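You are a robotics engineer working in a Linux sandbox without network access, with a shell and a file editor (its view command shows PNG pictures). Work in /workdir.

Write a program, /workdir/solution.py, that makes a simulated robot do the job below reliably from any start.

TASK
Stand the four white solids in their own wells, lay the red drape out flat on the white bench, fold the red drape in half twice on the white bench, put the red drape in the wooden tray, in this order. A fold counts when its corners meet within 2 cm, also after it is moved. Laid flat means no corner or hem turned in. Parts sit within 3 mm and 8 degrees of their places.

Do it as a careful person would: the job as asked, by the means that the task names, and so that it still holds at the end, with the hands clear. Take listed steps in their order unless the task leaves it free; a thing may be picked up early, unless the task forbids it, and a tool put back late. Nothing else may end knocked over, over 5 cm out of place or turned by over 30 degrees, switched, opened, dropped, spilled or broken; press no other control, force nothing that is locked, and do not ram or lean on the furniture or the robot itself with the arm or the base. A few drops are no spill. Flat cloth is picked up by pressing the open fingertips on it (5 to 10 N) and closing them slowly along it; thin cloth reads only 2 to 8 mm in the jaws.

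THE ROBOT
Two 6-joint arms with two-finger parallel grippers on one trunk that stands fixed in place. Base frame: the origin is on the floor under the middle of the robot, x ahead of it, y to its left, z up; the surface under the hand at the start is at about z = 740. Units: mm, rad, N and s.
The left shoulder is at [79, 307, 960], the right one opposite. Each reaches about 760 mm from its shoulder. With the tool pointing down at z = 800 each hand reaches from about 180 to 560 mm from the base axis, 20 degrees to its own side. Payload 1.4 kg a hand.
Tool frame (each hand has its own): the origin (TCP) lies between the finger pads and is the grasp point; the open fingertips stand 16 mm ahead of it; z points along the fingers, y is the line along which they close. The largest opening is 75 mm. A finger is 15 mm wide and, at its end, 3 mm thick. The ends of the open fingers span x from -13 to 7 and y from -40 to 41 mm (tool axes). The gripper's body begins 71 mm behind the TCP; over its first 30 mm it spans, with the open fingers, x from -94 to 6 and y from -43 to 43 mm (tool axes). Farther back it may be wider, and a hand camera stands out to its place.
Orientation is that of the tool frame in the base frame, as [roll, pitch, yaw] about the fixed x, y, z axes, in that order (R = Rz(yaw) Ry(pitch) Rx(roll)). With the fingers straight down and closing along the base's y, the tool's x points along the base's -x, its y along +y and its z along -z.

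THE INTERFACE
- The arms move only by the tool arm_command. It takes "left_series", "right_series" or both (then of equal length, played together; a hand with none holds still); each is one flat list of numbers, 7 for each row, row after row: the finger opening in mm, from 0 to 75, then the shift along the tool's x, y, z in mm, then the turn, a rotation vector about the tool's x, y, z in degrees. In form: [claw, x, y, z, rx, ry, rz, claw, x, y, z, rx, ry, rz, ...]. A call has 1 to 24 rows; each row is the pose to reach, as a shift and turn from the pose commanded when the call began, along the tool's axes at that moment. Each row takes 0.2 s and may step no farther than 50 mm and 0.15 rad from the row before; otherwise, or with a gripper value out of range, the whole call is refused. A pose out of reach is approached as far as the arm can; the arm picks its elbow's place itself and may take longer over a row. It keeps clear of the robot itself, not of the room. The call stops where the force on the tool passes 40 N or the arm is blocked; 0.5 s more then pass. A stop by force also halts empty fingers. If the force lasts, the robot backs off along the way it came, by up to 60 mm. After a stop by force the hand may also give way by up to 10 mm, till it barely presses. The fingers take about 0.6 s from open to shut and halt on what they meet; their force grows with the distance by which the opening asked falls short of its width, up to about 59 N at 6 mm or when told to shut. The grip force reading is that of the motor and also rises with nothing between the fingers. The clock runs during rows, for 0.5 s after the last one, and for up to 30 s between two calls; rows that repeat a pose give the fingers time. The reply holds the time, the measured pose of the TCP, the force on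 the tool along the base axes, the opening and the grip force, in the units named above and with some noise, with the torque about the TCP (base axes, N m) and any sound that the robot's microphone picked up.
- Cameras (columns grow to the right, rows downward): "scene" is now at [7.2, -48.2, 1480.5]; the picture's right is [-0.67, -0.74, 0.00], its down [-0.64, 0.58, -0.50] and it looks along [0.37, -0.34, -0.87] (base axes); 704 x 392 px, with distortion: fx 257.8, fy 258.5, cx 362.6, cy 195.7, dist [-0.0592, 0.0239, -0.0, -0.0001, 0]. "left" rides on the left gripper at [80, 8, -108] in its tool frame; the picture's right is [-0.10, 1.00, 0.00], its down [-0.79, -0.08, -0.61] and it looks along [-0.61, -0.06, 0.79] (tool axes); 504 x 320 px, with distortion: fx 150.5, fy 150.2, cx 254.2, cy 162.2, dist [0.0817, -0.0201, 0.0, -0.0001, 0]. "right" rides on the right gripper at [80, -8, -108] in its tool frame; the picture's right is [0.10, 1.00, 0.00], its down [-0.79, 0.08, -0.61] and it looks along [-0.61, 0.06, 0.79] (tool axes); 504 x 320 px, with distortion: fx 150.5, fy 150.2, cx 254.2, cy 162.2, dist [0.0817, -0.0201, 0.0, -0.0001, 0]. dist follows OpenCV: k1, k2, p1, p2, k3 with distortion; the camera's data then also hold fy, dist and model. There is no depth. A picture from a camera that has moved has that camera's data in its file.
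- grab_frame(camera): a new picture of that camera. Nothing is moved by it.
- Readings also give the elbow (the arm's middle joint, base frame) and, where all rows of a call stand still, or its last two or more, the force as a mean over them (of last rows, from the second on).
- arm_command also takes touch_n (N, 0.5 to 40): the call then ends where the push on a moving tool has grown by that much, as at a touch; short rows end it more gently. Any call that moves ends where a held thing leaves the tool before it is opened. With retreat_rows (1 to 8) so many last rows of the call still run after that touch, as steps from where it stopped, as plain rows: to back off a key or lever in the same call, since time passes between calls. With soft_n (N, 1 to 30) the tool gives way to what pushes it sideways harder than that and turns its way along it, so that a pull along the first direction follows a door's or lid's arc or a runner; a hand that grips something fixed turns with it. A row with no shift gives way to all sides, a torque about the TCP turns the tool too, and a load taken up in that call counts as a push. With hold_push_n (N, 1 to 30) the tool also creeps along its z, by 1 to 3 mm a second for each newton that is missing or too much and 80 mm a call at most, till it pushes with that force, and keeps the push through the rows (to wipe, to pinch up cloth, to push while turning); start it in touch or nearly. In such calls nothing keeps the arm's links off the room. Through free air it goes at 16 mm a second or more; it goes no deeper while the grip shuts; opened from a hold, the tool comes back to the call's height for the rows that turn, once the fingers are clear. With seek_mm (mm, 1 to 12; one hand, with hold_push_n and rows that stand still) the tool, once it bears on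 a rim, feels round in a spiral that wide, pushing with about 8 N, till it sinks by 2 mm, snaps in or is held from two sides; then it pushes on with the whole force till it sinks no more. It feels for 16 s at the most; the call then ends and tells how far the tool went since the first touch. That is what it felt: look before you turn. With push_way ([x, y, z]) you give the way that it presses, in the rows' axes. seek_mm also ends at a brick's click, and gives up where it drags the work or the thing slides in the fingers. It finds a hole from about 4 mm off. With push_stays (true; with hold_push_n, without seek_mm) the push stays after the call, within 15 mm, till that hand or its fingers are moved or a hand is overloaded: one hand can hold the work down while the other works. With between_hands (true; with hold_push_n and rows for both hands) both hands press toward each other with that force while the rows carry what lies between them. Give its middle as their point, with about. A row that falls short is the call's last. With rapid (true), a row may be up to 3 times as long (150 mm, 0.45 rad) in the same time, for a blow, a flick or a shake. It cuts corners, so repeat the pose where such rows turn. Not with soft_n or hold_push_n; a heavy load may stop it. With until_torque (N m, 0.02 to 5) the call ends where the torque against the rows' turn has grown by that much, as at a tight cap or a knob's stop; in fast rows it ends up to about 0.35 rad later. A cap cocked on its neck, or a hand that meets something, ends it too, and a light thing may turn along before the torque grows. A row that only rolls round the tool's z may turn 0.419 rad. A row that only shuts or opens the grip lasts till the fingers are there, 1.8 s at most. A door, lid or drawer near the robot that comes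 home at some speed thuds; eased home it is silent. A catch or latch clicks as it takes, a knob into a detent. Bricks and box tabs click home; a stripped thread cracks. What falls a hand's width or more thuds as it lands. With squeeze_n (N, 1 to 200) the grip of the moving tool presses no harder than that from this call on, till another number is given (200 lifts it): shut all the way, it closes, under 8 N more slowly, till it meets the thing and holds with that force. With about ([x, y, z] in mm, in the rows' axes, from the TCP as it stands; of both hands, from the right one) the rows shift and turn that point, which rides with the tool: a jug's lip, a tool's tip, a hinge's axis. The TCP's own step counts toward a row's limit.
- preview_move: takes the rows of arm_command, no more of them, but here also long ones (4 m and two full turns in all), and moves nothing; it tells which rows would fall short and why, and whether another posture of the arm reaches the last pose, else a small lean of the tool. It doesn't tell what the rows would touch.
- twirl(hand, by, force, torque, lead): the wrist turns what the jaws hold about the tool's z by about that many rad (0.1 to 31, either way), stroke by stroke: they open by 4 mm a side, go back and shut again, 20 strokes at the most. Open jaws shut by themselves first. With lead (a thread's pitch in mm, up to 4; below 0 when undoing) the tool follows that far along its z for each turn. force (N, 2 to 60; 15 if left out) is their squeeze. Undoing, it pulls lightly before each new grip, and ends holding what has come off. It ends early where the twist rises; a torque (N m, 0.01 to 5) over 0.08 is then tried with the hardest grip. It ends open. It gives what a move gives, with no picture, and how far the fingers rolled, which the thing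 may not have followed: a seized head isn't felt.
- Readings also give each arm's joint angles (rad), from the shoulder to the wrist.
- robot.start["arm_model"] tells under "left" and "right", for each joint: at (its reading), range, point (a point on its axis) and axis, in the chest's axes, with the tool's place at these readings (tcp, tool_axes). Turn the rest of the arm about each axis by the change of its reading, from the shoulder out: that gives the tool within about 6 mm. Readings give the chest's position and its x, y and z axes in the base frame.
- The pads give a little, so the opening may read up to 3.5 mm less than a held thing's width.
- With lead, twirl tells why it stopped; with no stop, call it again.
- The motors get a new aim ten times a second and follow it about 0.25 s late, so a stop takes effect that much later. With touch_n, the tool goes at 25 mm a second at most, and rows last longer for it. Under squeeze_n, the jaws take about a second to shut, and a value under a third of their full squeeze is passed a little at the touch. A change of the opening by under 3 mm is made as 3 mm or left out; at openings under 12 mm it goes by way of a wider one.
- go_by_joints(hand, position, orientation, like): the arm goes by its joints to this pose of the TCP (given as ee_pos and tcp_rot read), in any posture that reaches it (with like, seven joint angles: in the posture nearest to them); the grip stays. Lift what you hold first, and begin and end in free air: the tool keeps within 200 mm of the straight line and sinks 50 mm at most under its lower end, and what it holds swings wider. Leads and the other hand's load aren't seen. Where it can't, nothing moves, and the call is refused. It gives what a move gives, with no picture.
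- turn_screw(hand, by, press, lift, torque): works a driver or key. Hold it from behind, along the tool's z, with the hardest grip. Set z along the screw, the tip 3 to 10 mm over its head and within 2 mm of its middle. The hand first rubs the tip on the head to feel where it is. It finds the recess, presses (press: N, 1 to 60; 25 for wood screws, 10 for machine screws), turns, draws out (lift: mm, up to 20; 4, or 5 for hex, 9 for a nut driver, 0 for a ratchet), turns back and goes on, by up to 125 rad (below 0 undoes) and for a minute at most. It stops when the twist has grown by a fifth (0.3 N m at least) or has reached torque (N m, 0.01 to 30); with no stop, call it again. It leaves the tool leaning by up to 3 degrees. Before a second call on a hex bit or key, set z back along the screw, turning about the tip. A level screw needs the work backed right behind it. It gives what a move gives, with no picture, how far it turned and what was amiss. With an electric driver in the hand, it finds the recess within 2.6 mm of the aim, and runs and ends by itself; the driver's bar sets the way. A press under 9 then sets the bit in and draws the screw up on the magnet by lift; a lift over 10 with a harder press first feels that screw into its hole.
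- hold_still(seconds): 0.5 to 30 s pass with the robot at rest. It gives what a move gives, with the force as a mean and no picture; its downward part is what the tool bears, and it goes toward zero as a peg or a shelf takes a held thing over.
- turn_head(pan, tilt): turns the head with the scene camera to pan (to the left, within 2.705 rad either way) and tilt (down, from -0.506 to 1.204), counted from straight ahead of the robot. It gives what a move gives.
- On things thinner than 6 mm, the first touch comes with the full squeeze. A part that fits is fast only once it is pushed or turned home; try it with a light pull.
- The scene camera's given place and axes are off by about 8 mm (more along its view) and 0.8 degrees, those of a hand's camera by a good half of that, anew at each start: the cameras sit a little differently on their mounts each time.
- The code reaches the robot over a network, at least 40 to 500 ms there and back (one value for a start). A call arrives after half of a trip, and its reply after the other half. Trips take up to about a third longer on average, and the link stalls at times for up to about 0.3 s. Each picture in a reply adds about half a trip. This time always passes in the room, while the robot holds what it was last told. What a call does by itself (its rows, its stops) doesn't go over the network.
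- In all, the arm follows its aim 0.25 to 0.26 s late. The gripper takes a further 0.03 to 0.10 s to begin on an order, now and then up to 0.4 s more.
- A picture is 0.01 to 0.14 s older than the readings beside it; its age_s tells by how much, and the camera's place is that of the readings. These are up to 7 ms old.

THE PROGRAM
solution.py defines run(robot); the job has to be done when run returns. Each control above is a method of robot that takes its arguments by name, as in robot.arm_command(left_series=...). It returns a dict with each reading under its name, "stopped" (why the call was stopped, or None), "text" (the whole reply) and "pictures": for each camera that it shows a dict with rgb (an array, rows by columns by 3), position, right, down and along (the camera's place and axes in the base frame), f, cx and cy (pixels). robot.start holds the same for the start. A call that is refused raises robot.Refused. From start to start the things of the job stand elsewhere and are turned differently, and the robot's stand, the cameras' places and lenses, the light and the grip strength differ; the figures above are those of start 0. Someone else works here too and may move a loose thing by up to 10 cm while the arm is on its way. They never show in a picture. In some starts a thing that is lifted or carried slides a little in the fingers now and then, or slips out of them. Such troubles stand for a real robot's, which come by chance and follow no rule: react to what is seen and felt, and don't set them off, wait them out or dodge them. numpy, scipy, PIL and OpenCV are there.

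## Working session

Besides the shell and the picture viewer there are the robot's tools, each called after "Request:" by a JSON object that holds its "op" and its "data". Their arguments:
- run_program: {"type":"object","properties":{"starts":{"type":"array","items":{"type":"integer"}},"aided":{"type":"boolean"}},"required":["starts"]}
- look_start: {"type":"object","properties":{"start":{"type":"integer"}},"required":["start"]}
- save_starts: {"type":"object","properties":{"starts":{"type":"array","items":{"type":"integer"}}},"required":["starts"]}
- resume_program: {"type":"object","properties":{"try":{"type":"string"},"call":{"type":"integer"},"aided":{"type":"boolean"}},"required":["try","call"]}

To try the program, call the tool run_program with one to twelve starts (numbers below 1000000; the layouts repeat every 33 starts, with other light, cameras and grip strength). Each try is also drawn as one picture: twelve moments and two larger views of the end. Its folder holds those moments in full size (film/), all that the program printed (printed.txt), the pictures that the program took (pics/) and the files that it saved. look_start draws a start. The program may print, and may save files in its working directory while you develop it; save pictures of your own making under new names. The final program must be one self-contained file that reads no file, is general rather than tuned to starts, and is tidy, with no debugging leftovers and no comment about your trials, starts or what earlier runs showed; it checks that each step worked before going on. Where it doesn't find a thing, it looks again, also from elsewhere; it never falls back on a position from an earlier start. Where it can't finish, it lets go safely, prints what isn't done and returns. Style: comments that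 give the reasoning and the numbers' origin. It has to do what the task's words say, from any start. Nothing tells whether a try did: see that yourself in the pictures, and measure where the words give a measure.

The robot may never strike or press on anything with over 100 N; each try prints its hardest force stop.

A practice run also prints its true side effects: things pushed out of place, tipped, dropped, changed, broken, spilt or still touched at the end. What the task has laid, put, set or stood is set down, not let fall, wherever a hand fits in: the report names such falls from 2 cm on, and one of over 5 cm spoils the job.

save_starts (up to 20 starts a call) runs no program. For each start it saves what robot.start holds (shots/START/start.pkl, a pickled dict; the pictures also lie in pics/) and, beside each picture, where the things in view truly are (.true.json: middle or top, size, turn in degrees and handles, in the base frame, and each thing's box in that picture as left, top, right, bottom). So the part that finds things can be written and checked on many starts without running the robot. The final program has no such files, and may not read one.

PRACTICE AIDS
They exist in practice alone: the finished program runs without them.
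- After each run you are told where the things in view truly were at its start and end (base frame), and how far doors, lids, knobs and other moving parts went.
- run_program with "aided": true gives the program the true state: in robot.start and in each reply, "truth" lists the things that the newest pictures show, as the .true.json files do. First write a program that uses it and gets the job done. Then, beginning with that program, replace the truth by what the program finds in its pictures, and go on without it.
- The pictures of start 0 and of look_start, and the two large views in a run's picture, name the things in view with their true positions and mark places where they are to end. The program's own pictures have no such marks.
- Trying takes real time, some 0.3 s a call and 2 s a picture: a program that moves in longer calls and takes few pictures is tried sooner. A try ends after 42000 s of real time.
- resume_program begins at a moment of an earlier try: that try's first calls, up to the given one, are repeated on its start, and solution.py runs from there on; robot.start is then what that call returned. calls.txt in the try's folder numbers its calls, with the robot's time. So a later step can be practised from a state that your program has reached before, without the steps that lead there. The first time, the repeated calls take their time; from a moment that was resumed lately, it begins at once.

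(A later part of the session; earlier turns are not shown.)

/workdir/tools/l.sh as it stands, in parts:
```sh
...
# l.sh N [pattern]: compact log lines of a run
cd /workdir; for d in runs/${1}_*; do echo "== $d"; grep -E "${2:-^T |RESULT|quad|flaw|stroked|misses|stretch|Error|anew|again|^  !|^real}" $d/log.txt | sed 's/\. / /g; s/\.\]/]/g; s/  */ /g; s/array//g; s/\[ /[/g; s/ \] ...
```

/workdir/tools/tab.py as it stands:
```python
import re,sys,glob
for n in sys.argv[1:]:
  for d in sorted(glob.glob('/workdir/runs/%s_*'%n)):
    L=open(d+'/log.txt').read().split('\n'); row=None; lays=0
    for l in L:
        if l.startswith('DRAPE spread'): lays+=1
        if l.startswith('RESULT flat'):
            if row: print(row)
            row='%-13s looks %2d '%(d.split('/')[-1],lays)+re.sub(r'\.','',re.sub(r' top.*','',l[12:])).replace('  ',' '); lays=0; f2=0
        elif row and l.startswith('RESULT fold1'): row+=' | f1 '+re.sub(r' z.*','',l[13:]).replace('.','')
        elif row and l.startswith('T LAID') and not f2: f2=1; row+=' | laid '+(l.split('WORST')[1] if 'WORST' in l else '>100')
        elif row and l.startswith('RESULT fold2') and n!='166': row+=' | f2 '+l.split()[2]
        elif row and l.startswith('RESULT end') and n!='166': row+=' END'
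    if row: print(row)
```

Request:
{"op": "run_program", "data": {"starts": [132,133,136,139,140,141,143,146,149,156,159,163], "aided": true}}

```text
start 132: the program ran to its end; ended at 858 s after 405 calls; force stops 0; side effects: none; picture: runs/167_start132/film.png
truly, at the start (base frame, mm): wooden holder middle [661.0, -85.0, 752.0], turned -14.0 degrees; white cube middle [446.0, 107.0, 770.0], turned -65.0 degrees; white cylinder middle [517.0, 72.0, 783.0], turned -159.0 degrees; white six-sided prism middle [587.0, 165.0, 779.0], turned -21.0 degrees; white ball middle [507.0, 202.0, 774.0], turned -136.0 degrees; red drape middle [317.0, -185.0, 758.0], its own corners [[366.0, -192.0, 741.0], [332.0, -60.0, 741.0], [288.0, -206.0, 748.0], [332.0, -318.0, 741.0]], 23% lying open; white bench top [450.0, -252.0, 740.0], turned 45.0 degrees; parts board middle [504.0, 144.0, 747.0], turned -136.0 degrees; wooden tray middle [86.0, -474.0, 754.0], turned -145.0 degrees
truly, at the end (base frame, mm): wooden holder middle [656.0, -79.0, 752.0], turned -12.0 degrees; white cube middle [446.0, 107.0, 770.0], turned -65.0 degrees; white cylinder middle [517.0, 72.0, 783.0], turned -159.0 degrees; white six-sided prism middle [587.0, 165.0, 779.0], turned -21.0 degrees; white ball middle [507.0, 202.0, 774.0], turned -136.0 degrees; red drape middle [104.0, -478.0, 748.0], its own corners [[232.0, -498.0, 749.0], [233.0, -500.0, 747.0], [237.0, -502.0, 746.0], [234.0, -499.0, 746.0]], 26% lying open; white bench top [450.0, -252.0, 740.0], turned 45.0 degrees; drape tray top [94.0, -483.0, 745.0], turned -147.0 degrees; wooden tray middle [94.0, -483.0, 754.0], turned -147.0 degrees

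start 133: the program ran to its end; ended at 1588 s after 641 calls; force stops 0; side effects: drape is still touched; picture: runs/167_start133/film.png
truly, at the start (base frame, mm): wooden holder middle [511.0, 524.0, 752.0], turned 50.0 degrees; white cube middle [234.0, 455.0, 770.0], turned -93.0 degrees; white cylinder middle [388.0, 456.0, 764.0], turned -86.0 degrees; white six-sided prism middle [321.0, 588.0, 776.0], turned -102.0 degrees; white ball middle [238.0, 538.0, 774.0], turned -93.0 degrees; red drape middle [443.0, 166.0, 758.0], its own corners [[483.0, 195.0, 740.0], [377.0, 268.0, 745.0], [440.0, 133.0, 741.0], [558.0, 116.0, 741.0]], 23% lying open; white bench top [496.0, 190.0, 740.0], turned 90.0 degrees; drape tray top [326.0, -211.0, 745.0], turned -95.0 degrees; parts board middle [276.0, 494.0, 747.0], turned -93.0 degrees; wooden tray middle [326.0, -211.0, 754.0], turned -95.0 degrees
truly, at the end (base frame, mm): wooden holder middle [511.0, 524.0, 752.0], turned 50.0 degrees; white cylinder middle [388.0, 456.0, 764.0], turned -86.0 degrees; white six-sided prism middle [321.0, 588.0, 776.0], turned -102.0 degrees; white ball middle [238.0, 538.0, 774.0], turned -93.0 degrees; red drape middle [516.0, 173.0, 752.0], its own corners [[347.0, 36.0, 757.0], [666.0, 3.0, 752.0], [720.0, 359.0, 741.0], [387.0, 336.0, 768.0]], 87% lying open; white bench top [496.0, 190.0, 740.0], turned 90.0 degrees; drape tray top [326.0, -211.0, 745.0], turned -95.0 degrees; parts board middle [276.0, 494.0, 747.0], turned -93.0 degrees; wooden tray middle [326.0, -211.0, 754.0], turned -95.0 degrees

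start 136: the program ran to its end; ended at 1091 s after 529 calls; force stops 0; side effects: none; picture: runs/167_start136/film.png
truly, at the start (base frame, mm): wooden holder middle [675.0, -124.0, 752.0], turned -144.0 degrees; white cube middle [500.0, 125.0, 770.0], turned -140.0 degrees; white cylinder middle [552.0, 65.0, 783.0], turned -140.0 degrees; white six-sided prism middle [616.0, 119.0, 779.0], turned -140.0 degrees; white ball middle [564.0, 180.0, 774.0], turned -140.0 degrees; red drape middle [442.0, -210.0, 760.0], its own corners [[471.0, -201.0, 743.0], [428.0, -83.0, 741.0], [404.0, -267.0, 741.0], [458.0, -322.0, 741.0]], 24% lying open; white bench top [485.0, -287.0, 740.0], turned 45.0 degrees; wooden tray middle [97.0, -487.0, 754.0], turned -133.0 degrees; parts board middle [558.0, 122.0, 747.0], turned -140.0 degrees
truly, at the end (base frame, mm): wooden holder middle [767.0, -105.0, 752.0], turned -140.0 degrees; white cube middle [500.0, 125.0, 770.0], turned -140.0 degrees; white cylinder middle [552.0, 65.0, 783.0], turned -140.0 degrees; white six-sided prism middle [616.0, 119.0, 779.0], turned -140.0 degrees; white ball middle [564.0, 180.0, 774.0], turned -140.0 degrees; red drape middle [113.0, -475.0, 747.0], its own corners [[242.0, -475.0, 748.0], [238.0, -478.0, 751.0], [246.0, -475.0, 746.0], [245.0, -474.0, 746.0]], 25% lying open; white bench top [485.0, -287.0, 740.0], turned 45.0 degrees; drape tray top [100.0, -480.0, 745.0], turned -133.0 degrees; wooden tray middle [100.0, -480.0, 754.0], turned -133.0 degrees

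start 139: the program ran to its end; ended at 1548 s after 680 calls; force stops 1, the hardest at 40 N; side effects: drape tray was pushed out of place; drape is still touched; picture: runs/167_start139/film.png
truly, at the start (base frame, mm): wooden holder middle [627.0, -114.0, 752.0], turned 38.0 degrees; white cube middle [450.0, 145.0, 770.0], turned -162.0 degrees; white cylinder middle [475.0, 69.0, 783.0], turned -162.0 degrees; white six-sided prism middle [555.0, 95.0, 779.0], turned -162.0 degrees; white ball middle [530.0, 171.0, 774.0], turned -162.0 degrees; red drape middle [311.0, -259.0, 759.0], its own corners [[362.0, -270.0, 741.0], [337.0, -134.0, 741.0], [288.0, -278.0, 741.0], [317.0, -384.0, 741.0]], 24% lying open; white bench top [414.0, -287.0, 740.0], turned 45.0 degrees; wooden tray middle [82.0, -457.0, 754.0], turned -147.0 degrees; parts board middle [502.0, 120.0, 747.0], turned -162.0 degrees
truly, at the end (base frame, mm): wooden holder middle [760.0, -106.0, 752.0], turned 40.0 degrees; white cylinder middle [475.0, 69.0, 783.0], turned -162.0 degrees; white six-sided prism middle [555.0, 95.0, 779.0], turned -162.0 degrees; red drape middle [388.0, -216.0, 742.0], its own corners [[584.0, -400.0, 741.0], [230.0, -416.0, 745.0], [238.0, -23.0, 745.0], [555.0, -10.0, 741.0]], 88% lying open; white bench top [414.0, -287.0, 740.0], turned 45.0 degrees; parts board middle [502.0, 120.0, 747.0], turned -162.0 degrees; wooden tray middle [30.0, -481.0, 754.0], turned -147.0 degrees

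start 140: the program ran to its end; ended at 1597 s after 695 calls; force stops 0; side effects: none; picture: runs/167_start140/film.png
truly, at the start (base frame, mm): wooden holder middle [496.0, 481.0, 752.0], turned 59.0 degrees; white cube middle [223.0, 565.0, 770.0], turned -101.0 degrees; white cylinder middle [326.0, 507.0, 783.0], turned 50.0 degrees; white six-sided prism middle [318.0, 632.0, 779.0], turned -101.0 degrees; white ball middle [239.0, 647.0, 774.0], turned -101.0 degrees; red drape middle [423.0, 198.0, 763.0], its own corners [[479.0, 216.0, 741.0], [354.0, 290.0, 741.0], [411.0, 168.0, 741.0], [533.0, 114.0, 745.0]], 20% lying open; drape tray top [358.0, -39.0, 745.0], turned -81.0 degrees; wooden tray middle [358.0, -39.0, 754.0], turned -81.0 degrees; parts board middle [270.0, 598.0, 747.0], turned -101.0 degrees
truly, at the end (base frame, mm): wooden holder middle [496.0, 481.0, 752.0], turned 59.0 degrees; white cube middle [223.0, 565.0, 770.0], turned -101.0 degrees; white cylinder middle [326.0, 507.0, 783.0], turned 50.0 degrees; white six-sided prism middle [318.0, 632.0, 779.0], turned -101.0 degrees; white ball middle [239.0, 647.0, 774.0], turned -101.0 degrees; red drape middle [380.0, -49.0, 748.0], its own corners [[476.0, -136.0, 747.0], [480.0, -132.0, 746.0], [480.0, -136.0, 760.0], [483.0, -137.0, 747.0]], 26% lying open; white bench top [496.0, 240.0, 740.0], turned 90.0 degrees; drape tray top [363.0, -40.0, 745.0], turned -82.0 degrees; parts board middle [270.0, 598.0, 747.0], turned -101.0 degrees

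start 141: the program ran to its end; ended at 854 s after 417 calls; force stops 0; side effects: none; picture: runs/167_start141/film.png
truly, at the start (base frame, mm): wooden holder middle [477.0, 417.0, 752.0], turned -177.0 degrees; white cube middle [301.0, 442.0, 770.0], turned -180.0 degrees; white cylinder middle [270.0, 332.0, 764.0], turned 174.0 degrees; white six-sided prism middle [282.0, 503.0, 779.0], turned -89.0 degrees; white ball middle [202.0, 502.0, 774.0], turned -89.0 degrees; red drape middle [388.0, 149.0, 761.0], its own corners [[428.0, 183.0, 741.0], [303.0, 241.0, 741.0], [376.0, 89.0, 741.0], [492.0, 74.0, 741.0]], 22% lying open; white bench top [496.0, 140.0, 740.0], turned 90.0 degrees; drape tray top [376.0, -105.0, 745.0], turned -85.0 degrees; parts board middle [242.0, 460.0, 747.0], turned -89.0 degrees; wooden tray middle [376.0, -105.0, 754.0], turned -85.0 degrees
truly, at the end (base frame, mm): wooden holder middle [477.0, 417.0, 752.0], turned -177.0 degrees; white cube middle [301.0, 443.0, 770.0], turned -180.0 degrees; white cylinder middle [264.0, 345.0, 764.0], turned 176.0 degrees; white six-sided prism middle [282.0, 504.0, 779.0], turned -89.0 degrees; white ball middle [202.0, 502.0, 774.0], turned -89.0 degrees; red drape middle [384.0, -118.0, 748.0], its own corners [[473.0, -214.0, 749.0], [480.0, -209.0, 746.0], [484.0, -206.0, 746.0], [489.0, -197.0, 746.0]], 27% lying open; white bench top [496.0, 140.0, 740.0], turned 90.0 degrees; drape tray top [374.0, -104.0, 745.0], turned -84.0 degrees; parts board middle [242.0, 461.0, 747.0], turned -89.0 degrees

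start 143: the program ran to its end; ended at 1204 s after 527 calls; force stops 0; side effects: none; picture: runs/167_start143/film.png
truly, at the start (base frame, mm): wooden holder middle [488.0, 548.0, 752.0], turned -85.0 degrees; white cube middle [242.0, 462.0, 768.0], turned -160.0 degrees; white cylinder middle [314.0, 492.0, 783.0], turned -144.0 degrees; white six-sided prism middle [353.0, 572.0, 776.0], turned 12.0 degrees; white ball middle [222.0, 594.0, 774.0], turned -88.0 degrees; red drape middle [423.0, 275.0, 759.0], its own corners [[461.0, 298.0, 740.0], [354.0, 370.0, 741.0], [413.0, 244.0, 743.0], [533.0, 193.0, 741.0]], 21% lying open; white bench top [496.0, 240.0, 740.0], turned 90.0 degrees; drape tray top [355.0, -187.0, 745.0], turned -96.0 degrees; parts board middle [263.0, 554.0, 747.0], turned -88.0 degrees; wooden tray middle [355.0, -187.0, 754.0], turned -96.0 degrees
truly, at the end (base frame, mm): wooden holder middle [488.0, 548.0, 752.0], turned -85.0 degrees; white cube middle [242.0, 462.0, 768.0], turned -160.0 degrees; white cylinder middle [315.0, 493.0, 783.0], turned -144.0 degrees; white six-sided prism middle [353.0, 572.0, 776.0], turned 12.0 degrees; white ball middle [222.0, 594.0, 774.0], turned -88.0 degrees; red drape middle [357.0, -208.0, 748.0], its own corners [[427.0, -320.0, 758.0], [426.0, -318.0, 747.0], [427.0, -319.0, 746.0], [429.0, -318.0, 746.0]], 26% lying open; white bench top [496.0, 240.0, 740.0], turned 90.0 degrees; drape tray top [352.0, -187.0, 745.0], turned -96.0 degrees; parts board middle [263.0, 554.0, 747.0], turned -88.0 degrees

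start 146: the program ran to its end; ended at 1246 s after 554 calls; force stops 0; side effects: none; picture: runs/167_start146/film.png
truly, at the start (base frame, mm): wooden holder middle [497.0, 415.0, 752.0], turned -136.0 degrees; white cube middle [238.0, 416.0, 770.0], turned -89.0 degrees; white cylinder middle [307.0, 362.0, 780.0], turned 14.0 degrees; white six-sided prism middle [333.0, 531.0, 779.0], turned 101.0 degrees; white ball middle [236.0, 500.0, 774.0], turned -89.0 degrees; red drape middle [458.0, 135.0, 761.0], its own corners [[477.0, 160.0, 740.0], [384.0, 229.0, 741.0], [453.0, 72.0, 742.0], [552.0, 55.0, 741.0]], 21% lying open; drape tray top [330.0, -174.0, 745.0], turned -79.0 degrees; parts board middle [277.0, 458.0, 747.0], turned -89.0 degrees; wooden tray middle [330.0, -174.0, 754.0], turned -79.0 degrees
truly, at the end (base frame, mm): wooden holder middle [497.0, 415.0, 752.0], turned -136.0 degrees; white cube middle [238.0, 416.0, 770.0], turned -89.0 degrees; white cylinder middle [307.0, 362.0, 780.0], turned 14.0 degrees; white six-sided prism middle [333.0, 531.0, 779.0], turned 101.0 degrees; white ball middle [236.0, 500.0, 774.0], turned -89.0 degrees; red drape middle [347.0, -149.0, 748.0], its own corners [[455.0, -230.0, 748.0], [453.0, -227.0, 746.0], [455.0, -228.0, 747.0], [453.0, -229.0, 747.0]], 26% lying open; white bench top [496.0, 140.0, 740.0], turned 90.0 degrees; drape tray top [337.0, -145.0, 745.0], turned -81.0 degrees; parts board middle [277.0, 458.0, 747.0], turned -89.0 degrees

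start 149: the program ran to its end; ended at 1436 s after 570 calls; force stops 0; side effects: drape tray was pushed out of place; picture: runs/167_start149/film.png
truly, at the start (base frame, mm): wooden holder middle [519.0, 490.0, 752.0], turned -80.0 degrees; white cube middle [237.0, 444.0, 770.0], turned -16.0 degrees; white cylinder middle [310.0, 382.0, 780.0], turned -139.0 degrees; white six-sided prism middle [355.0, 456.0, 776.0], turned 164.0 degrees; white ball middle [346.0, 527.0, 772.0], turned -108.0 degrees; red drape middle [449.0, 74.0, 763.0], its own corners [[497.0, 112.0, 741.0], [377.0, 179.0, 741.0], [445.0, 47.0, 747.0], [540.0, -10.0, 751.0]], 21% lying open; white bench top [496.0, 140.0, 740.0], turned 90.0 degrees; drape tray top [364.0, -206.0, 745.0], turned -72.0 degrees; parts board middle [268.0, 491.0, 747.0], turned -102.0 degrees; wooden tray middle [364.0, -206.0, 754.0], turned -72.0 degrees
truly, at the end (base frame, mm): wooden holder middle [519.0, 490.0, 752.0], turned -80.0 degrees; white cube middle [233.0, 455.0, 770.0], turned -17.0 degrees; white cylinder middle [297.0, 401.0, 780.0], turned -141.0 degrees; white six-sided prism middle [354.0, 460.0, 775.0], turned 158.0 degrees; white ball middle [345.0, 531.0, 772.0], turned -111.0 degrees; red drape middle [459.0, 153.0, 742.0], its own corners [[650.0, -41.0, 741.0], [612.0, 312.0, 741.0], [279.0, 345.0, 751.0], [265.0, -34.0, 741.0]], 93% lying open; white bench top [496.0, 140.0, 740.0], turned 90.0 degrees; drape tray top [367.0, -257.0, 745.0], turned -72.0 degrees; parts board middle [263.0, 504.0, 747.0], turned -103.0 degrees

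start 156: the program ran to its end; ended at 1757 s after 778 calls; force stops 0; side effects: drape tray was pushed out of place; picture: runs/167_start156/film.png
truly, at the start (base frame, mm): wooden holder middle [662.0, -125.0, 752.0], turned -28.0 degrees; white cube middle [512.0, 66.0, 770.0], turned 73.0 degrees; white cylinder middle [580.0, 27.0, 783.0], turned -96.0 degrees; white six-sided prism middle [602.0, 104.0, 779.0], turned -24.0 degrees; white ball middle [491.0, -37.0, 764.0], turned 113.0 degrees; red drape middle [409.0, -275.0, 758.0], its own corners [[452.0, -277.0, 741.0], [420.0, -153.0, 742.0], [374.0, -276.0, 741.0], [434.0, -417.0, 741.0]], 23% lying open; white bench top [450.0, -323.0, 740.0], turned 45.0 degrees; wooden tray middle [93.0, -464.0, 754.0], turned -133.0 degrees; parts board middle [532.0, 65.0, 747.0], turned -121.0 degrees
truly, at the end (base frame, mm): wooden holder middle [674.0, -30.0, 752.0], turned -28.0 degrees; white cube middle [512.0, 66.0, 770.0], turned 73.0 degrees; white cylinder middle [580.0, 27.0, 783.0], turned -96.0 degrees; white six-sided prism middle [602.0, 104.0, 779.0], turned -24.0 degrees; white ball middle [440.0, -4.0, 764.0], turned -65.0 degrees; red drape middle [401.0, -233.0, 742.0], its own corners [[476.0, -32.0, 741.0], [488.0, -409.0, 740.0], [505.0, -427.0, 742.0], [480.0, -36.0, 746.0]], 51% lying open; white bench top [450.0, -323.0, 740.0], turned 45.0 degrees; parts board middle [532.0, 65.0, 747.0], turned -121.0 degrees; wooden tray middle [9.0, -488.0, 754.0], turned -133.0 degrees

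start 159: the program ran to its end; ended at 937 s after 423 calls; force stops 0; side effects: none; picture: runs/167_start159/film.png
truly, at the start (base frame, mm): wooden holder middle [492.0, 620.0, 752.0], turned -178.0 degrees; white cube middle [268.0, 480.0, 770.0], turned -73.0 degrees; white cylinder middle [349.0, 473.0, 783.0], turned -85.0 degrees; white six-sided prism middle [323.0, 638.0, 777.0], turned -28.0 degrees; white ball middle [223.0, 642.0, 764.0], turned -3.0 degrees; red drape middle [432.0, 277.0, 756.0], its own corners [[474.0, 303.0, 741.0], [373.0, 384.0, 742.0], [419.0, 251.0, 741.0], [554.0, 204.0, 741.0]], 24% lying open; white bench top [496.0, 240.0, 740.0], turned 90.0 degrees; drape tray top [358.0, -75.0, 745.0], turned -76.0 degrees; wooden tray middle [358.0, -75.0, 754.0], turned -76.0 degrees; parts board middle [293.0, 532.0, 747.0], turned -73.0 degrees
truly, at the end (base frame, mm): wooden holder middle [492.0, 620.0, 752.0], turned -178.0 degrees; white cube middle [320.0, 546.0, 770.0], turned -71.0 degrees; white cylinder middle [349.0, 473.0, 783.0], turned -85.0 degrees; white six-sided prism middle [323.0, 638.0, 777.0], turned -28.0 degrees; white ball middle [223.0, 642.0, 764.0], turned -3.0 degrees; red drape middle [354.0, -55.0, 748.0], its own corners [[478.0, -104.0, 754.0], [475.0, -107.0, 747.0], [479.0, -104.0, 747.0], [477.0, -103.0, 746.0]], 26% lying open; white bench top [496.0, 240.0, 740.0], turned 90.0 degrees; drape tray top [343.0, -55.0, 745.0], turned -64.0 degrees; parts board middle [293.0, 532.0, 747.0], turned -73.0 degrees

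start 163: the program ran to its end; ended at 881 s after 374 calls; force stops 0; side effects: none; picture: runs/167_start163/film.png
truly, at the start (base frame, mm): wooden holder middle [516.0, 392.0, 752.0], turned 34.0 degrees; white cube middle [209.0, 425.0, 770.0], turned -90.0 degrees; white cylinder middle [288.0, 409.0, 783.0], turned -105.0 degrees; white six-sided prism middle [275.0, 517.0, 779.0], turned 13.0 degrees; white ball middle [208.0, 509.0, 774.0], turned -90.0 degrees; red drape middle [417.0, 179.0, 758.0], its own corners [[440.0, 211.0, 740.0], [346.0, 290.0, 741.0], [403.0, 123.0, 741.0], [544.0, 103.0, 742.0]], 26% lying open; drape tray top [397.0, -151.0, 745.0], turned -85.0 degrees; parts board middle [249.0, 467.0, 747.0], turned -90.0 degrees; wooden tray middle [397.0, -151.0, 754.0], turned -85.0 degrees
truly, at the end (base frame, mm): wooden holder middle [516.0, 392.0, 752.0], turned 34.0 degrees; white cube middle [209.0, 425.0, 770.0], turned -90.0 degrees; white cylinder middle [288.0, 409.0, 783.0], turned -105.0 degrees; white six-sided prism middle [275.0, 517.0, 779.0], turned 13.0 degrees; white ball middle [208.0, 509.0, 774.0], turned -90.0 degrees; red drape middle [403.0, -141.0, 748.0], its own corners [[506.0, -206.0, 751.0], [513.0, -204.0, 748.0], [520.0, -217.0, 746.0], [510.0, -227.0, 746.0]], 27% lying open; white bench top [496.0, 140.0, 740.0], turned 90.0 degrees; drape tray top [397.0, -151.0, 745.0], turned -84.0 degrees; parts board middle [249.0, 467.0, 747.0], turned -90.0 degrees
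```

```bash
cd /workdir && python3 tools/tab.py 167; for s in 132 133 136 139 140 141 143 146 149 156 159 163; do echo "== $s"; grep -E "^CORNER|^RESULT (flat|fold|end)|again|anew|Giving|check|DONE|^real" runs/167_start$s/log.txt | sed 's/ call .*real/ r/; s/\. / /g; s/\.\]/]/g' | cut -c1-150; done
```

```text
167_start132  looks  7 [390 392 383 372 558 527] z [ 1 9 1 27] | f1 [24 33] | f2 55 | f2 5 END
167_start133  looks 16 [383 380 396 388 558 534] z [ 3 25 1 1] | f1 [ 7 33] | f2 130
167_start136  looks 11 [390 386 386 386 549 545] z [6 1 1 6] | f1 [2 3] | f2 10 | f2 10 END
167_start139  looks  6 [385 388 394 388 551 549] z [2 8 2 1] | f1 [ 3 10] | f2 169
167_start140  looks  6 [394 389 393 393 557 552] z [1 2 6 2] | f1 [8 9] | f2 142
167_start140  looks  8 [384 389 389 382 552 539] z [ 5 8 8 12] | f1 [10 12] | f2 19 | f2 15 END
167_start141  looks  7 [389 392 391 396 555 554] z [3 1 1 1] | f1 [4 7] | f2 68 | f2 24 END
167_start143  looks 13 [392 384 390 391 557 543] z [3 9 1 1] | f1 [ 3 12] | f2 20 | f2 12 END
167_start146  looks  4 [388 393 395 390 552 555] z [1 1 1 1] | f1 [5 5] | f2 180
167_start146  looks  6 [393 389 392 396 562 548] z [ 1 16 1 1] | f1 [10 16] | f2 31 | f2 4 END
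167_start156  looks  9 [385 384 392 393 560 538] z [ 2 10 1 1] | f1 [ 8 19] | f2 240
167_start156  looks 15 [387 389 384 386 551 542] z [ 4 11 1 5] | f1 [ 8 25]
167_start159  looks  7 [392 391 389 393 553 554] z [1 8 5 1] | f1 [3 5] | f2 14 | f2 8 END
167_start163  looks  6 [390 385 393 390 554 549] z [3 1 1 1] | f1 [5 6] | f2 21 | f2 24 END
== 132
CORNER 0 right [612 -96] lean 35 turn 22 slant 0.81 blunt 4.2 off [-5  1] own 0 z 1 sides 388 370 in -0.7 call 207
CORNER 1 right [612 -96] lean 35 turn 22 slant 0.76 blunt 2.8 off [-2  1] own 0 z 1 sides 389 372 in 0.0 call 215
CORNER 0 right [221 -99] lean -20 turn 0 slant 0.13 blunt 4.2 off [-1  1] own 1 z 10 sides 391 389 in 3.9 call 218
CORNER 1 right [221 -99] lean -20 turn 0 slant 0.13 blunt 2.1 off [-1  0] own 1 z 9 sides 392 390 in 1.8 call 226
CORNER 0 right [ 219 -491] lean -20 turn 0 slant 0.03 blunt 0.0 off [-2  0] own 2 z 1 sides 382 392 in 0.5 call 229
CORNER 0 right [ 614 -490] lean 45 turn -67 slant 1.96 UNSEEN own 3 z 27 sides 372 382 call 232
RESULT flat [390 392 383 372 558 527] z [ 1  9  1 27] top 27.0 open 0.99 r 1295
RESULT fold1 [24 33] z [ 1  1  5 28] top 28.0 open 0.51 r 1529
   check 7
RESULT fold2 55 z [2 1 1 1] top 21.0 open 0.26 r 1957
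   check 7
RESULT fold2 5 z [9 7 6 6] top 24.0 open 0.26 r 2265
   check 12
RESULT end 5 z [9 7 6 6] top 24.0 open 0.26 r 2265
DONE 4 calls 405
real 2388 cpu 65
== 133
CORNER 0 left [675 341] lean 35 turn 45 slant 1.09 blunt 11.3 off [5 2] own 1 z 9 sides 367 372 in 43.0 call 424
CORNER 1 left [675 341] lean 35 turn 45 slant 1.04 blunt -4.9 off [ 7 -2] own 1 z 25 sides 379 382 in 25.1 call 432
CORNER 0 left [285 383] lean 0 turn 0 slant 0.05 blunt -0.7 off [0 0] own 2 z 1 sides 395 379 in 1.0 call 435
CORNER 0 left [248 -10] lean -5 turn 0 slant 0.14 blunt 1.4 off [-1  2] own 3 z 1 sides 388 395 in -2.9 call 438
CORNER 0 right [631 -49] lean 40 turn 0 slant 0.16 blunt 0.0 off [11  3] own 0 z 3 sides 382 388 in -1.7 call 444
RESULT flat [383 380 396 388 558 534] z [ 3 25  1  1] top 25.0 open 0.99 r 3262
RESULT fold1 [ 7 33] z [ 3 26  1  1] top 26.0 open 0.51 r 3435
   check 10
RESULT fold2 130 z [ 1 25  1  1] top 32.0 open 0.3 r 3770
   check 76
Laying the drape out again: the corners of the fold do not meet.
DONE 1 calls 641
    self.lay_anew(quad)
  File "solution.py", line 2716, in lay_anew
real 4508 cpu 56
== 136
Taking the drape anew: the holder could not be shifted.
CORNER 0 right [625 -43] lean 40 turn 22 slant 0.93 blunt 9.2 off [ 6 -0] own 0 z 1 sides 387 384 in 9.0 call 229
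CORNER 1 right [625 -43] lean 40 turn 22 slant 0.91 blunt 9.2 off [7 2] own 0 z 1 sides 387 384 in 11.1 call 237
CORNER 2 right [625 -43] lean 40 turn 22 slant 0.92 blunt 9.9 off [7 4] own 0 z 1 sides 388 385 in 11.7 call 245
CORNER 0 right [625 -53] lean 40 turn 22 slant 0.93 blunt 3.5 off [-3 -0] own 1 z 1 sides 386 389 in 2.3 call 333
CORNER 1 right [625 -53] lean 40 turn 22 slant 0.88 blunt 4.2 off [-2  1] own 1 z 1 sides 386 389 in 3.7 call 341
CORNER 0 right [ 236 -115] lean -20 turn 0 slant 0.14 blunt 3.5 off [-1 -1] own 0 z 6 sides 389 385 in 3.1 call 344
CORNER 1 right [ 236 -115] lean -20 turn 0 slant 0.13 blunt 2.1 off [ 0 -2] own 0 z 6 sides 390 385 in 0.9 call 352
CORNER 0 right [ 303 -501] lean 0 turn 0 slant 0.03 blunt 1.4 off [0 0] own 3 z 6 sides 385 385 in 1.5 call 355
CORNER 0 right [ 689 -439] lean 45 turn -45 slant 1.56 blunt 4.2 off [2 3] own 2 z 1 sides 385 386 in 4.8 call 358
CORNER 1 right [ 689 -439] lean 45 turn -45 slant 1.49 blunt 3.5 off [4 3] own 2 z 1 sides 385 386 in 6.2 call 366
RESULT flat [390 386 386 386 549 545] z [6 1 1 6] top 9.0 open 0.99 r 2176
RESULT fold1 [2 3] z [1 3 1 1] top 11.0 open 0.51 r 2334
   check 6
RESULT fold2 10 z [2 6 1 2] top 16.0 open 0.27 r 2627
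   check 9
RESULT fold2 10 z [ 8 11  6  6] top 19.0 open 0.26 r 2931
   check 7
RESULT end 10 z [ 8 11  6  6] top 19.0 open 0.26 r 2931
Giving this up: the holder could not be shifted.
DONE 4 calls 529
real 3020 cpu 49
== 139
CORNER 0 right [604 -25] lean 35 turn 45 slant 1.26 blunt -4.2 off [ 6 -1] own 1 z 10 sides 390 388 in 7.8 call 251
CORNER 1 right [604 -25] lean 35 turn 45 slant 1.24 blunt 0.0 off [4 0] own 1 z 8 sides 388 385 in 10.7 call 259
CORNER 0 right [213 -29] lean -29 turn -22 slant 0.14 blunt 2.8 off [-0  1] own 0 z 2 sides 385 388 in 1.6 call 262
CORNER 0 right [ 216 -421] lean -25 turn 0 slant -0.01 blunt 0.0 off [-1 -1] own 3 z 1 sides 388 394 in -1.3 call 265
CORNER 0 right [ 605 -419] lean 29 turn 0 slant 0.01 blunt 0.7 off [2 1] own 2 z 2 sides 394 388 in 2.0 call 268
RESULT flat [385 388 394 388 551 549] z [2 8 2 1] top 8.0 open 0.99 r 1667
RESULT fold1 [ 3 10] z [ 3 13  3  1] top 14.0 open 0.5 r 1935
   check 7
RESULT fold2 169 z [18 10  1  1] top 31.0 open 0.3 r 2343
   check 62
Laying the drape out again: the corners of the fold do not meet.
DONE 1 calls 680
    self.lay_anew(quad)
  File "solution.py", line 2713, in lay_anew
real 4515 cpu 59
== 140
CORNER 0 left [668 325] lean 35 turn 45 slant 1.10 blunt 2.1 off [2 3] own 0 z 1 sides 390 391 in 4.7 call 190
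CORNER 1 left [668 325] lean 35 turn 45 slant 1.06 blunt 1.4 off [3 3] own 0 z 1 sides 393 393 in 2.5 call 198
CORNER 0 left [275 350] lean 0 turn 0 slant 0.03 blunt 1.4 off [-1  1] own 1 z 2 sides 388 393 in 1.6 call 201
CORNER 0 left [250 -42] lean 0 turn 0 slant 0.14 blunt 1.4 off [-1 -1] own 2 z 6 sides 391 388 in 1.6 call 204
CORNER 0 right [637 -70] lean 35 turn 0 slant 0.16 blunt 3.5 off [7 3] own 3 z 2 sides 393 391 in 4.1 call 210
CORNER 1 right [637 -70] lean 35 turn 0 slant 0.13 blunt 2.8 off [9 6] own 3 z 2 sides 393 392 in 2.7 call 218
RESULT flat [394 389 393 393 557 552] z [1 2 6 2] top 6.0 open 0.98 r 1320
RESULT fold1 [8 9] z [2 1 1 4] top 15.0 open 0.5 r 1561
   check 5
RESULT fold2 142 z [3 1 1 1] top 32.0 open 0.29 r 1975
   check 46
Laying the drape out again: the corners of the fold do not meet.
CORNER 0 left [641 310] lean 35 turn 22 slant 0.62 blunt -0.7 off [ 2 -0] own 2 z 7 sides 386 383 in 3.0 call 507
CORNER 1 left [641 310] lean 35 turn 22 slant 0.58 blunt -2.8 off [ 3 -0] own 2 z 8 sides 388 385 in 0.7 call 515
CORNER 0 left [254 355] lean -5 turn 0 slant 0.03 blunt 2.8 off [0 4] own 3 z 12 sides 382 388 in 4.7 call 518
CORNER 0 left [203 -34] lean -14 turn 0 slant 0.12 blunt 2.8 off [4 7] own 0 z 5 sides 377 382 in -0.2 call 521
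CORNER 0 right [582 -77] lean 25 turn 0 slant 0.13 blunt 11.3 off [ 8 -2] own 1 z 11 sides 385 377 in 15.3 call 527
CORNER 1 right [582 -77] lean 25 turn 0 slant 0.10 blunt 5.7 off [9 1] own 1 z 8 sides 388 383 in 6.3 call 534
RESULT flat [384 389 389 382 552 539] z [ 5  8  8 12] top 12.0 open 0.97 r 3400
RESULT fold1 [10 12] z [ 1 12 10  1] top 12.0 open 0.51 r 3610
   check 7
RESULT fold2 19 z [ 2  1 11  1] top 17.0 open 0.25 r 3949
   check 6
RESULT fold2 15 z [ 7  6 20  7] top 22.0 open 0.26 r 4197
   check 6
RESULT end 15 z [ 7  6 20  7] top 22.0 open 0.26 r 4197
DONE 4 calls 695
real 4244 cpu 65
== 141
Taking the drape anew: the fingers got no cloth.
CORNER 0 left [636 285] lean 29 turn 0 slant 0.11 blunt -1.4 off [ 3 -4] own 0 z 4 sides 388 393 in -0.7 call 238
CORNER 0 left [247 283] lean -14 turn -22 slant -0.07 blunt 1.4 off [-3 -3] own 1 z 1 sides 393 388 in 3.1 call 241
CORNER 0 right [ 251 -111] lean -10 turn 0 slant 0.00 blunt 0.7 off [ 0 -4] own 2 z 1 sides 386 393 in -0.4 call 245
CORNER 0 right [ 633 -110] lean 35 turn 0 slant 0.07 blunt 8.5 off [9 3] own 3 z 1 sides 393 386 in 4.5 call 248
CORNER 1 right [ 633 -110] lean 35 turn 0 slant 0.05 blunt 7.1 off [10  4] own 3 z 1 sides 393 388 in 3.1 call 256
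CORNER 2 right [ 633 -110] lean 35 turn 0 slant 0.04 blunt 2.8 off [14  2] own 3 z 1 sides 396 391 in 2.4 call 263
RESULT flat [389 392 391 396 555 554] z [3 1 1 1] top 7.0 open 0.98 r 1579
RESULT fold1 [4 7] z [3 1 1 1] top 10.0 open 0.51 r 1801
   check 6
RESULT fold2 68 z [1 1 1 1] top 18.0 open 0.26 r 2210
   check 6
RESULT fold2 24 z [9 6 6 6] top 24.0 open 0.26 r 2483
   check 13
RESULT end 24 z [9 6 6 6] top 24.0 open 0.26 r 2483
DONE 4 calls 417
real 2531 cpu 41
== 143
CORNER 0 left [656 364] lean 40 turn 22 slant 0.82 blunt 13.4 off [-5  5] own 1 z 1 sides 371 370 in 27.7 call 227
CORNER 1 left [656 364] lean 40 turn 22 slant 0.72 blunt 12.7 off [-7  3] own 1 z 1 sides 371 370 in 24.8 call 235
CORNER 2 left [656 364] lean 40 turn 22 slant 0.74 blunt 12.0 off [-7  1] own 1 z 1 sides 371 367 in 25.7 call 243
CORNER 0 left [653 390] lean 40 turn 22 slant 0.82 blunt 1.4 off [-1  1] own 0 z 4 sides 389 389 in 3.5 call 330
CORNER 1 left [653 390] lean 40 turn 22 slant 0.76 blunt 1.4 off [-1  1] own 0 z 3 sides 390 390 in 0.6 call 338
CORNER 0 left [258 410] lean -10 turn -22 slant -0.05 blunt 7.1 off [-0 -2] own 1 z 9 sides 383 390 in 10.3 call 341
CORNER 1 left [258 410] lean -10 turn -22 slant -0.05 blunt 5.7 off [-1 -2] own 1 z 9 sides 383 392 in 9.6 call 349
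CORNER 0 left [240  17] lean -5 turn 0 slant 0.11 blunt 2.1 off [-2 -1] own 2 z 1 sides 389 383 in 1.2 call 352
CORNER 0 left [627   1] lean 45 turn -45 slant 1.67 blunt 4.2 off [ 2 -2] own 3 z 1 sides 390 389 in 0.7 call 355
CORNER 1 left [627   1] lean 45 turn -45 slant 1.95 blunt 3.5 off [15 -4] own 3 z 1 sides 390 390 in 10.0 call 363
RESULT flat [392 384 390 391 557 543] z [3 9 1 1] top 9.0 open 0.99 r 2474
RESULT fold1 [ 3 12] z [12  1  4  5] top 14.0 open 0.51 r 2639
   check 8
RESULT fold2 20 z [12  2  1  1] top 17.0 open 0.26 r 3017
   check 4
RESULT fold2 12 z [18  7  6  6] top 22.0 open 0.26 r 3233
   check 7
RESULT end 12 z [18  7  6  6] top 22.0 open 0.26 r 3233
DONE 4 calls 527
real 3290 cpu 54
== 146
CORNER 0 left [652 243] lean 29 turn 22 slant 0.60 blunt 0.7 off [3 3] own 1 z 1 sides 390 386 in 4.1 call 149
CORNER 1 left [652 243] lean 29 turn 22 slant 0.56 blunt -0.7 off [3 1] own 1 z 1 sides 392 387 in 0.6 call 157
CORNER 0 left [267 278] lean -10 turn -22 slant -0.09 blunt 0.7 off [-3 -3] own 0 z 1 sides 387 390 in 4.0 call 160
CORNER 0 right [ 239 -117] lean -10 turn 0 slant 0.02 blunt 0.0 off [-1  0] own 3 z 1 sides 390 394 in -3.4 call 164
CORNER 0 right [ 624 -144] lean 29 turn 0 slant 0.05 blunt 1.4 off [ 3 -2] own 2 z 1 sides 394 392 in 0.1 call 167
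RESULT flat [388 393 395 390 552 555] z [1 1 1 1] top 6.0 open 0.98 r 896
RESULT fold1 [5 5] z [2 3 2 1] top 11.0 open 0.5 r 1148
   check 8
RESULT fold2 180 z [30  1  1  1] top 41.0 open 0.3 r 1597
   check 54
Laying the drape out again: the corners of the fold do not meet.
CORNER 0 left [668 260] lean 35 turn 22 slant 0.74 blunt 2.1 off [2 3] own 0 z 1 sides 392 395 in 5.1 call 391
CORNER 1 left [668 260] lean 35 turn 22 slant 0.63 blunt 1.4 off [ 4 -0] own 0 z 1 sides 393 395 in 3.7 call 399
CORNER 0 left [275 289] lean -5 turn -22 slant -0.11 blunt 2.1 off [-0 -2] own 3 z 1 sides 395 392 in 3.8 call 402
CORNER 0 right [ 247 -105] lean -5 turn 0 slant 0.02 blunt -1.4 off [-1  0] own 2 z 1 sides 392 389 in -5.1 call 406
CORNER 0 right [ 634 -134] lean 35 turn 0 slant 0.07 blunt 2.8 off [6 2] own 1 z 16 sides 389 393 in 3.8 call 409
RESULT flat [393 389 392 396 562 548] z [ 1 16  1  1] top 16.0 open 0.99 r 2715
RESULT fold1 [10 16] z [ 1 16  1  1] top 16.0 open 0.51 r 2920
   check 5
RESULT fold2 31 z [2 0 1 1] top 22.0 open 0.25 r 3298
   check 5
RESULT fold2 4 z [8 6 7 7] top 27.0 open 0.26 r 3513
   check 8
RESULT end 4 z [8 6 7 7] top 27.0 open 0.26 r 3513
DONE 4 calls 554
real 3515 cpu 46
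== 149
Taking the drape anew: left hand out of reach, approached as far as the arm can: row 6 (row 6: the arm would meet the robot's body; short by 5.0 mm an
Taking the drape anew: left hand out of reach, approached as far as the arm can: row 8 (row 8: the arm would meet the robot's body; short by 4.0 mm an
Taking the drape anew: left hand out of reach, approached as far as the arm can: row 7 (row 7: the arm would meet the robot's body; short by 4.0 mm an
Taking the drape anew: left hand out of reach, approached as far as the arm can: row 7 (row 7: the arm would meet the robot's body; short by 5.0 mm an
Taking the drape anew: left hand out of reach, approached as far as the arm can: row 7 (row 7: the arm would meet the robot's body; short by 5.0 mm an
Taking the drape anew: left hand out of reach, approached as far as the arm can: row 6 (row 6: the arm would meet the robot's body; short by 5.0 mm an
Taking the drape anew: left hand out of reach, approached as far as the arm can: row 7 (row 7: the arm would meet the robot's body; short by 5.0 mm an
Taking the drape anew: left hand out of reach, approached as far as the arm can: row 7 (row 7: the arm would meet the robot's body; short by 4.0 mm an
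DONE 1 calls 570
    self.lay_anew(quad)
  File "solution.py", line 2716, in lay_anew
real 4503 cpu 56
== 156
CORNER 0 right [ 596 -125] lean 29 turn 22 slant 0.64 blunt 8.5 off [3 1] own 1 z 12 sides 376 375 in 13.8 call 260
CORNER 1 right [ 596 -125] lean 29 turn 22 slant 0.64 blunt 0.7 off [3 3] own 1 z 10 sides 384 382 in 4.0 call 268
CORNER 0 right [ 211 -151] lean -20 turn 0 slant 0.12 blunt 0.0 off [3 4] own 2 z 1 sides 395 384 in -3.9 call 271
CORNER 0 right [ 249 -542] lean -5 turn 0 slant 0.05 blunt 0.7 off [2 0] own 3 z 1 sides 391 395 in 1.3 call 274
CORNER 0 right [ 638 -502] lean 35 turn -67 slant 1.48 blunt -2.1 off [ 7 -2] own 0 z 3 sides 382 391 in 5.0 call 277
CORNER 1 right [ 638 -502] lean 35 turn -67 slant 1.40 blunt -1.4 off [ 7 -4] own 0 z 2 sides 384 393 in 2.8 call 285
RESULT flat [385 384 392 393 560 538] z [ 2 10  1  1] top 10.0 open 0.97 r 1626
RESULT fold1 [ 8 19] z [ 2 12  2  1] top 16.0 open 0.5 r 1830
   check 7
RESULT fold2 240 z [ 1 11  2  1] top 47.0 open 0.34 r 2180
   check 83
Laying the drape out again: the corners of the fold do not meet.
CORNER 0 right [ 601 -125] lean 29 turn 22 slant 0.67 blunt 5.7 off [5 2] own 3 z 6 sides 386 380 in 6.6 call 704
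CORNER 1 right [ 601 -125] lean 29 turn 22 slant 0.62 blunt 4.2 off [1 3] own 3 z 5 sides 385 382 in 4.2 call 712
CORNER 0 right [ 209 -151] lean -14 turn 0 slant 0.12 blunt 2.8 off [ 3 -2] own 0 z 4 sides 385 385 in 0.5 call 715
CORNER 0 right [ 251 -547] lean 0 turn 0 slant 0.05 blunt 5.7 off [ 2 -2] own 1 z 13 sides 385 385 in 9.0 call 718
CORNER 1 right [ 251 -547] lean 0 turn 0 slant 0.07 blunt 3.5 off [ 0 -1] own 1 z 11 sides 388 387 in 6.9 call 726
CORNER 0 right [ 642 -498] lean 35 turn -67 slant 1.48 blunt 1.4 off [ 1 -5] own 2 z 1 sides 382 388 in 4.5 call 729
CORNER 1 right [ 642 -498] lean 35 turn -67 slant 1.44 blunt 1.4 off [-0 -6] own 2 z 1 sides 383 388 in 3.1 call 737
RESULT flat [387 389 384 386 551 542] z [ 4 11  1  5] top 11.0 open 0.98 r 4348
RESULT fold1 [ 8 25] z [1 0 2 6] top 14.0 open 0.51 r 4494
   check 10
DONE 2 calls 778
real 4502 cpu 103
== 159
Taking the drape anew: left hand out of reach, approached as far as the arm can: row 9 (row 9: the arm would meet the robot's body; short by 4.0 mm an
CORNER 0 left [676 373] lean 35 turn 22 slant 0.62 blunt 2.8 off [7 5] own 0 z 1 sides 390 391 in 7.1 call 245
CORNER 1 left [676 373] lean 35 turn 22 slant 0.62 blunt 3.5 off [12  3] own 0 z 1 sides 391 391 in 8.4 call 253
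CORNER 0 left [288 412] lean 20 turn 22 slant 0.37 blunt 0.7 off [-0 -2] own 1 z 8 sides 391 391 in 2.2 call 256
CORNER 1 left [288 412] lean 20 turn 22 slant 0.37 blunt 0.7 off [ 1 -2] own 1 z 8 sides 391 391 in 1.5 call 264
CORNER 0 left [259  19] lean -10 turn 0 slant 0.14 blunt 0.0 off [-2 -1] own 2 z 4 sides 386 391 in -1.6 call 267
CORNER 0 right [637 -17] lean 40 turn 0 slant 0.10 blunt 6.4 off [20  7] own 3 z 1 sides 391 386 in 6.6 call 273
CORNER 1 right [637 -17] lean 40 turn 0 slant 0.06 blunt 3.5 off [ 18 -23] own 3 z 1 sides 392 389 in -2.9 call 280
RESULT flat [392 391 389 393 553 554] z [1 8 5 1] top 9.0 open 0.98 r 1976
RESULT fold1 [3 5] z [4 1 3 4] top 15.0 open 0.5 r 2180
   check 10
RESULT fold2 14 z [7 2 1 1] top 16.0 open 0.26 r 2541
   check 5
RESULT fold2 8 z [14  7  7  6] top 21.0 open 0.26 r 2784
   check 8
RESULT end 8 z [14  7  7  6] top 21.0 open 0.26 r 2784
DONE 4 calls 423
real 2786 cpu 34
== 163
CORNER 0 left [613 233] lean 25 turn 0 slant 0.08 blunt 2.8 off [ 2 -1] own 0 z 3 sides 390 390 in 3.4 call 201
CORNER 0 left [225 208] lean -25 turn 0 slant 0.02 blunt 0.0 off [-2  1] own 1 z 1 sides 385 390 in -2.2 call 204
CORNER 0 right [ 236 -178] lean -14 turn 0 slant 0.02 blunt 3.5 off [-1  2] own 2 z 1 sides 393 385 in -0.3 call 208
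CORNER 0 right [ 623 -163] lean 29 turn 0 slant 0.08 blunt 2.1 off [ 3 -1] own 3 z 1 sides 390 393 in 2.6 call 211
RESULT flat [390 385 393 390 554 549] z [3 1 1 1] top 8.0 open 0.99 r 1454
RESULT fold1 [5 6] z [4 1 2 3] top 11.0 open 0.51 r 1721
   check 6
RESULT fold2 21 z [6 2 1 1] top 23.0 open 0.27 r 2217
   check 12
RESULT fold2 24 z [11  8  6  6] top 30.0 open 0.27 r 2533
   check 16
RESULT end 24 z [11  8  6  6] top 30.0 open 0.27 r 2533
DONE 4 calls 374
real 2590 cpu 39
```

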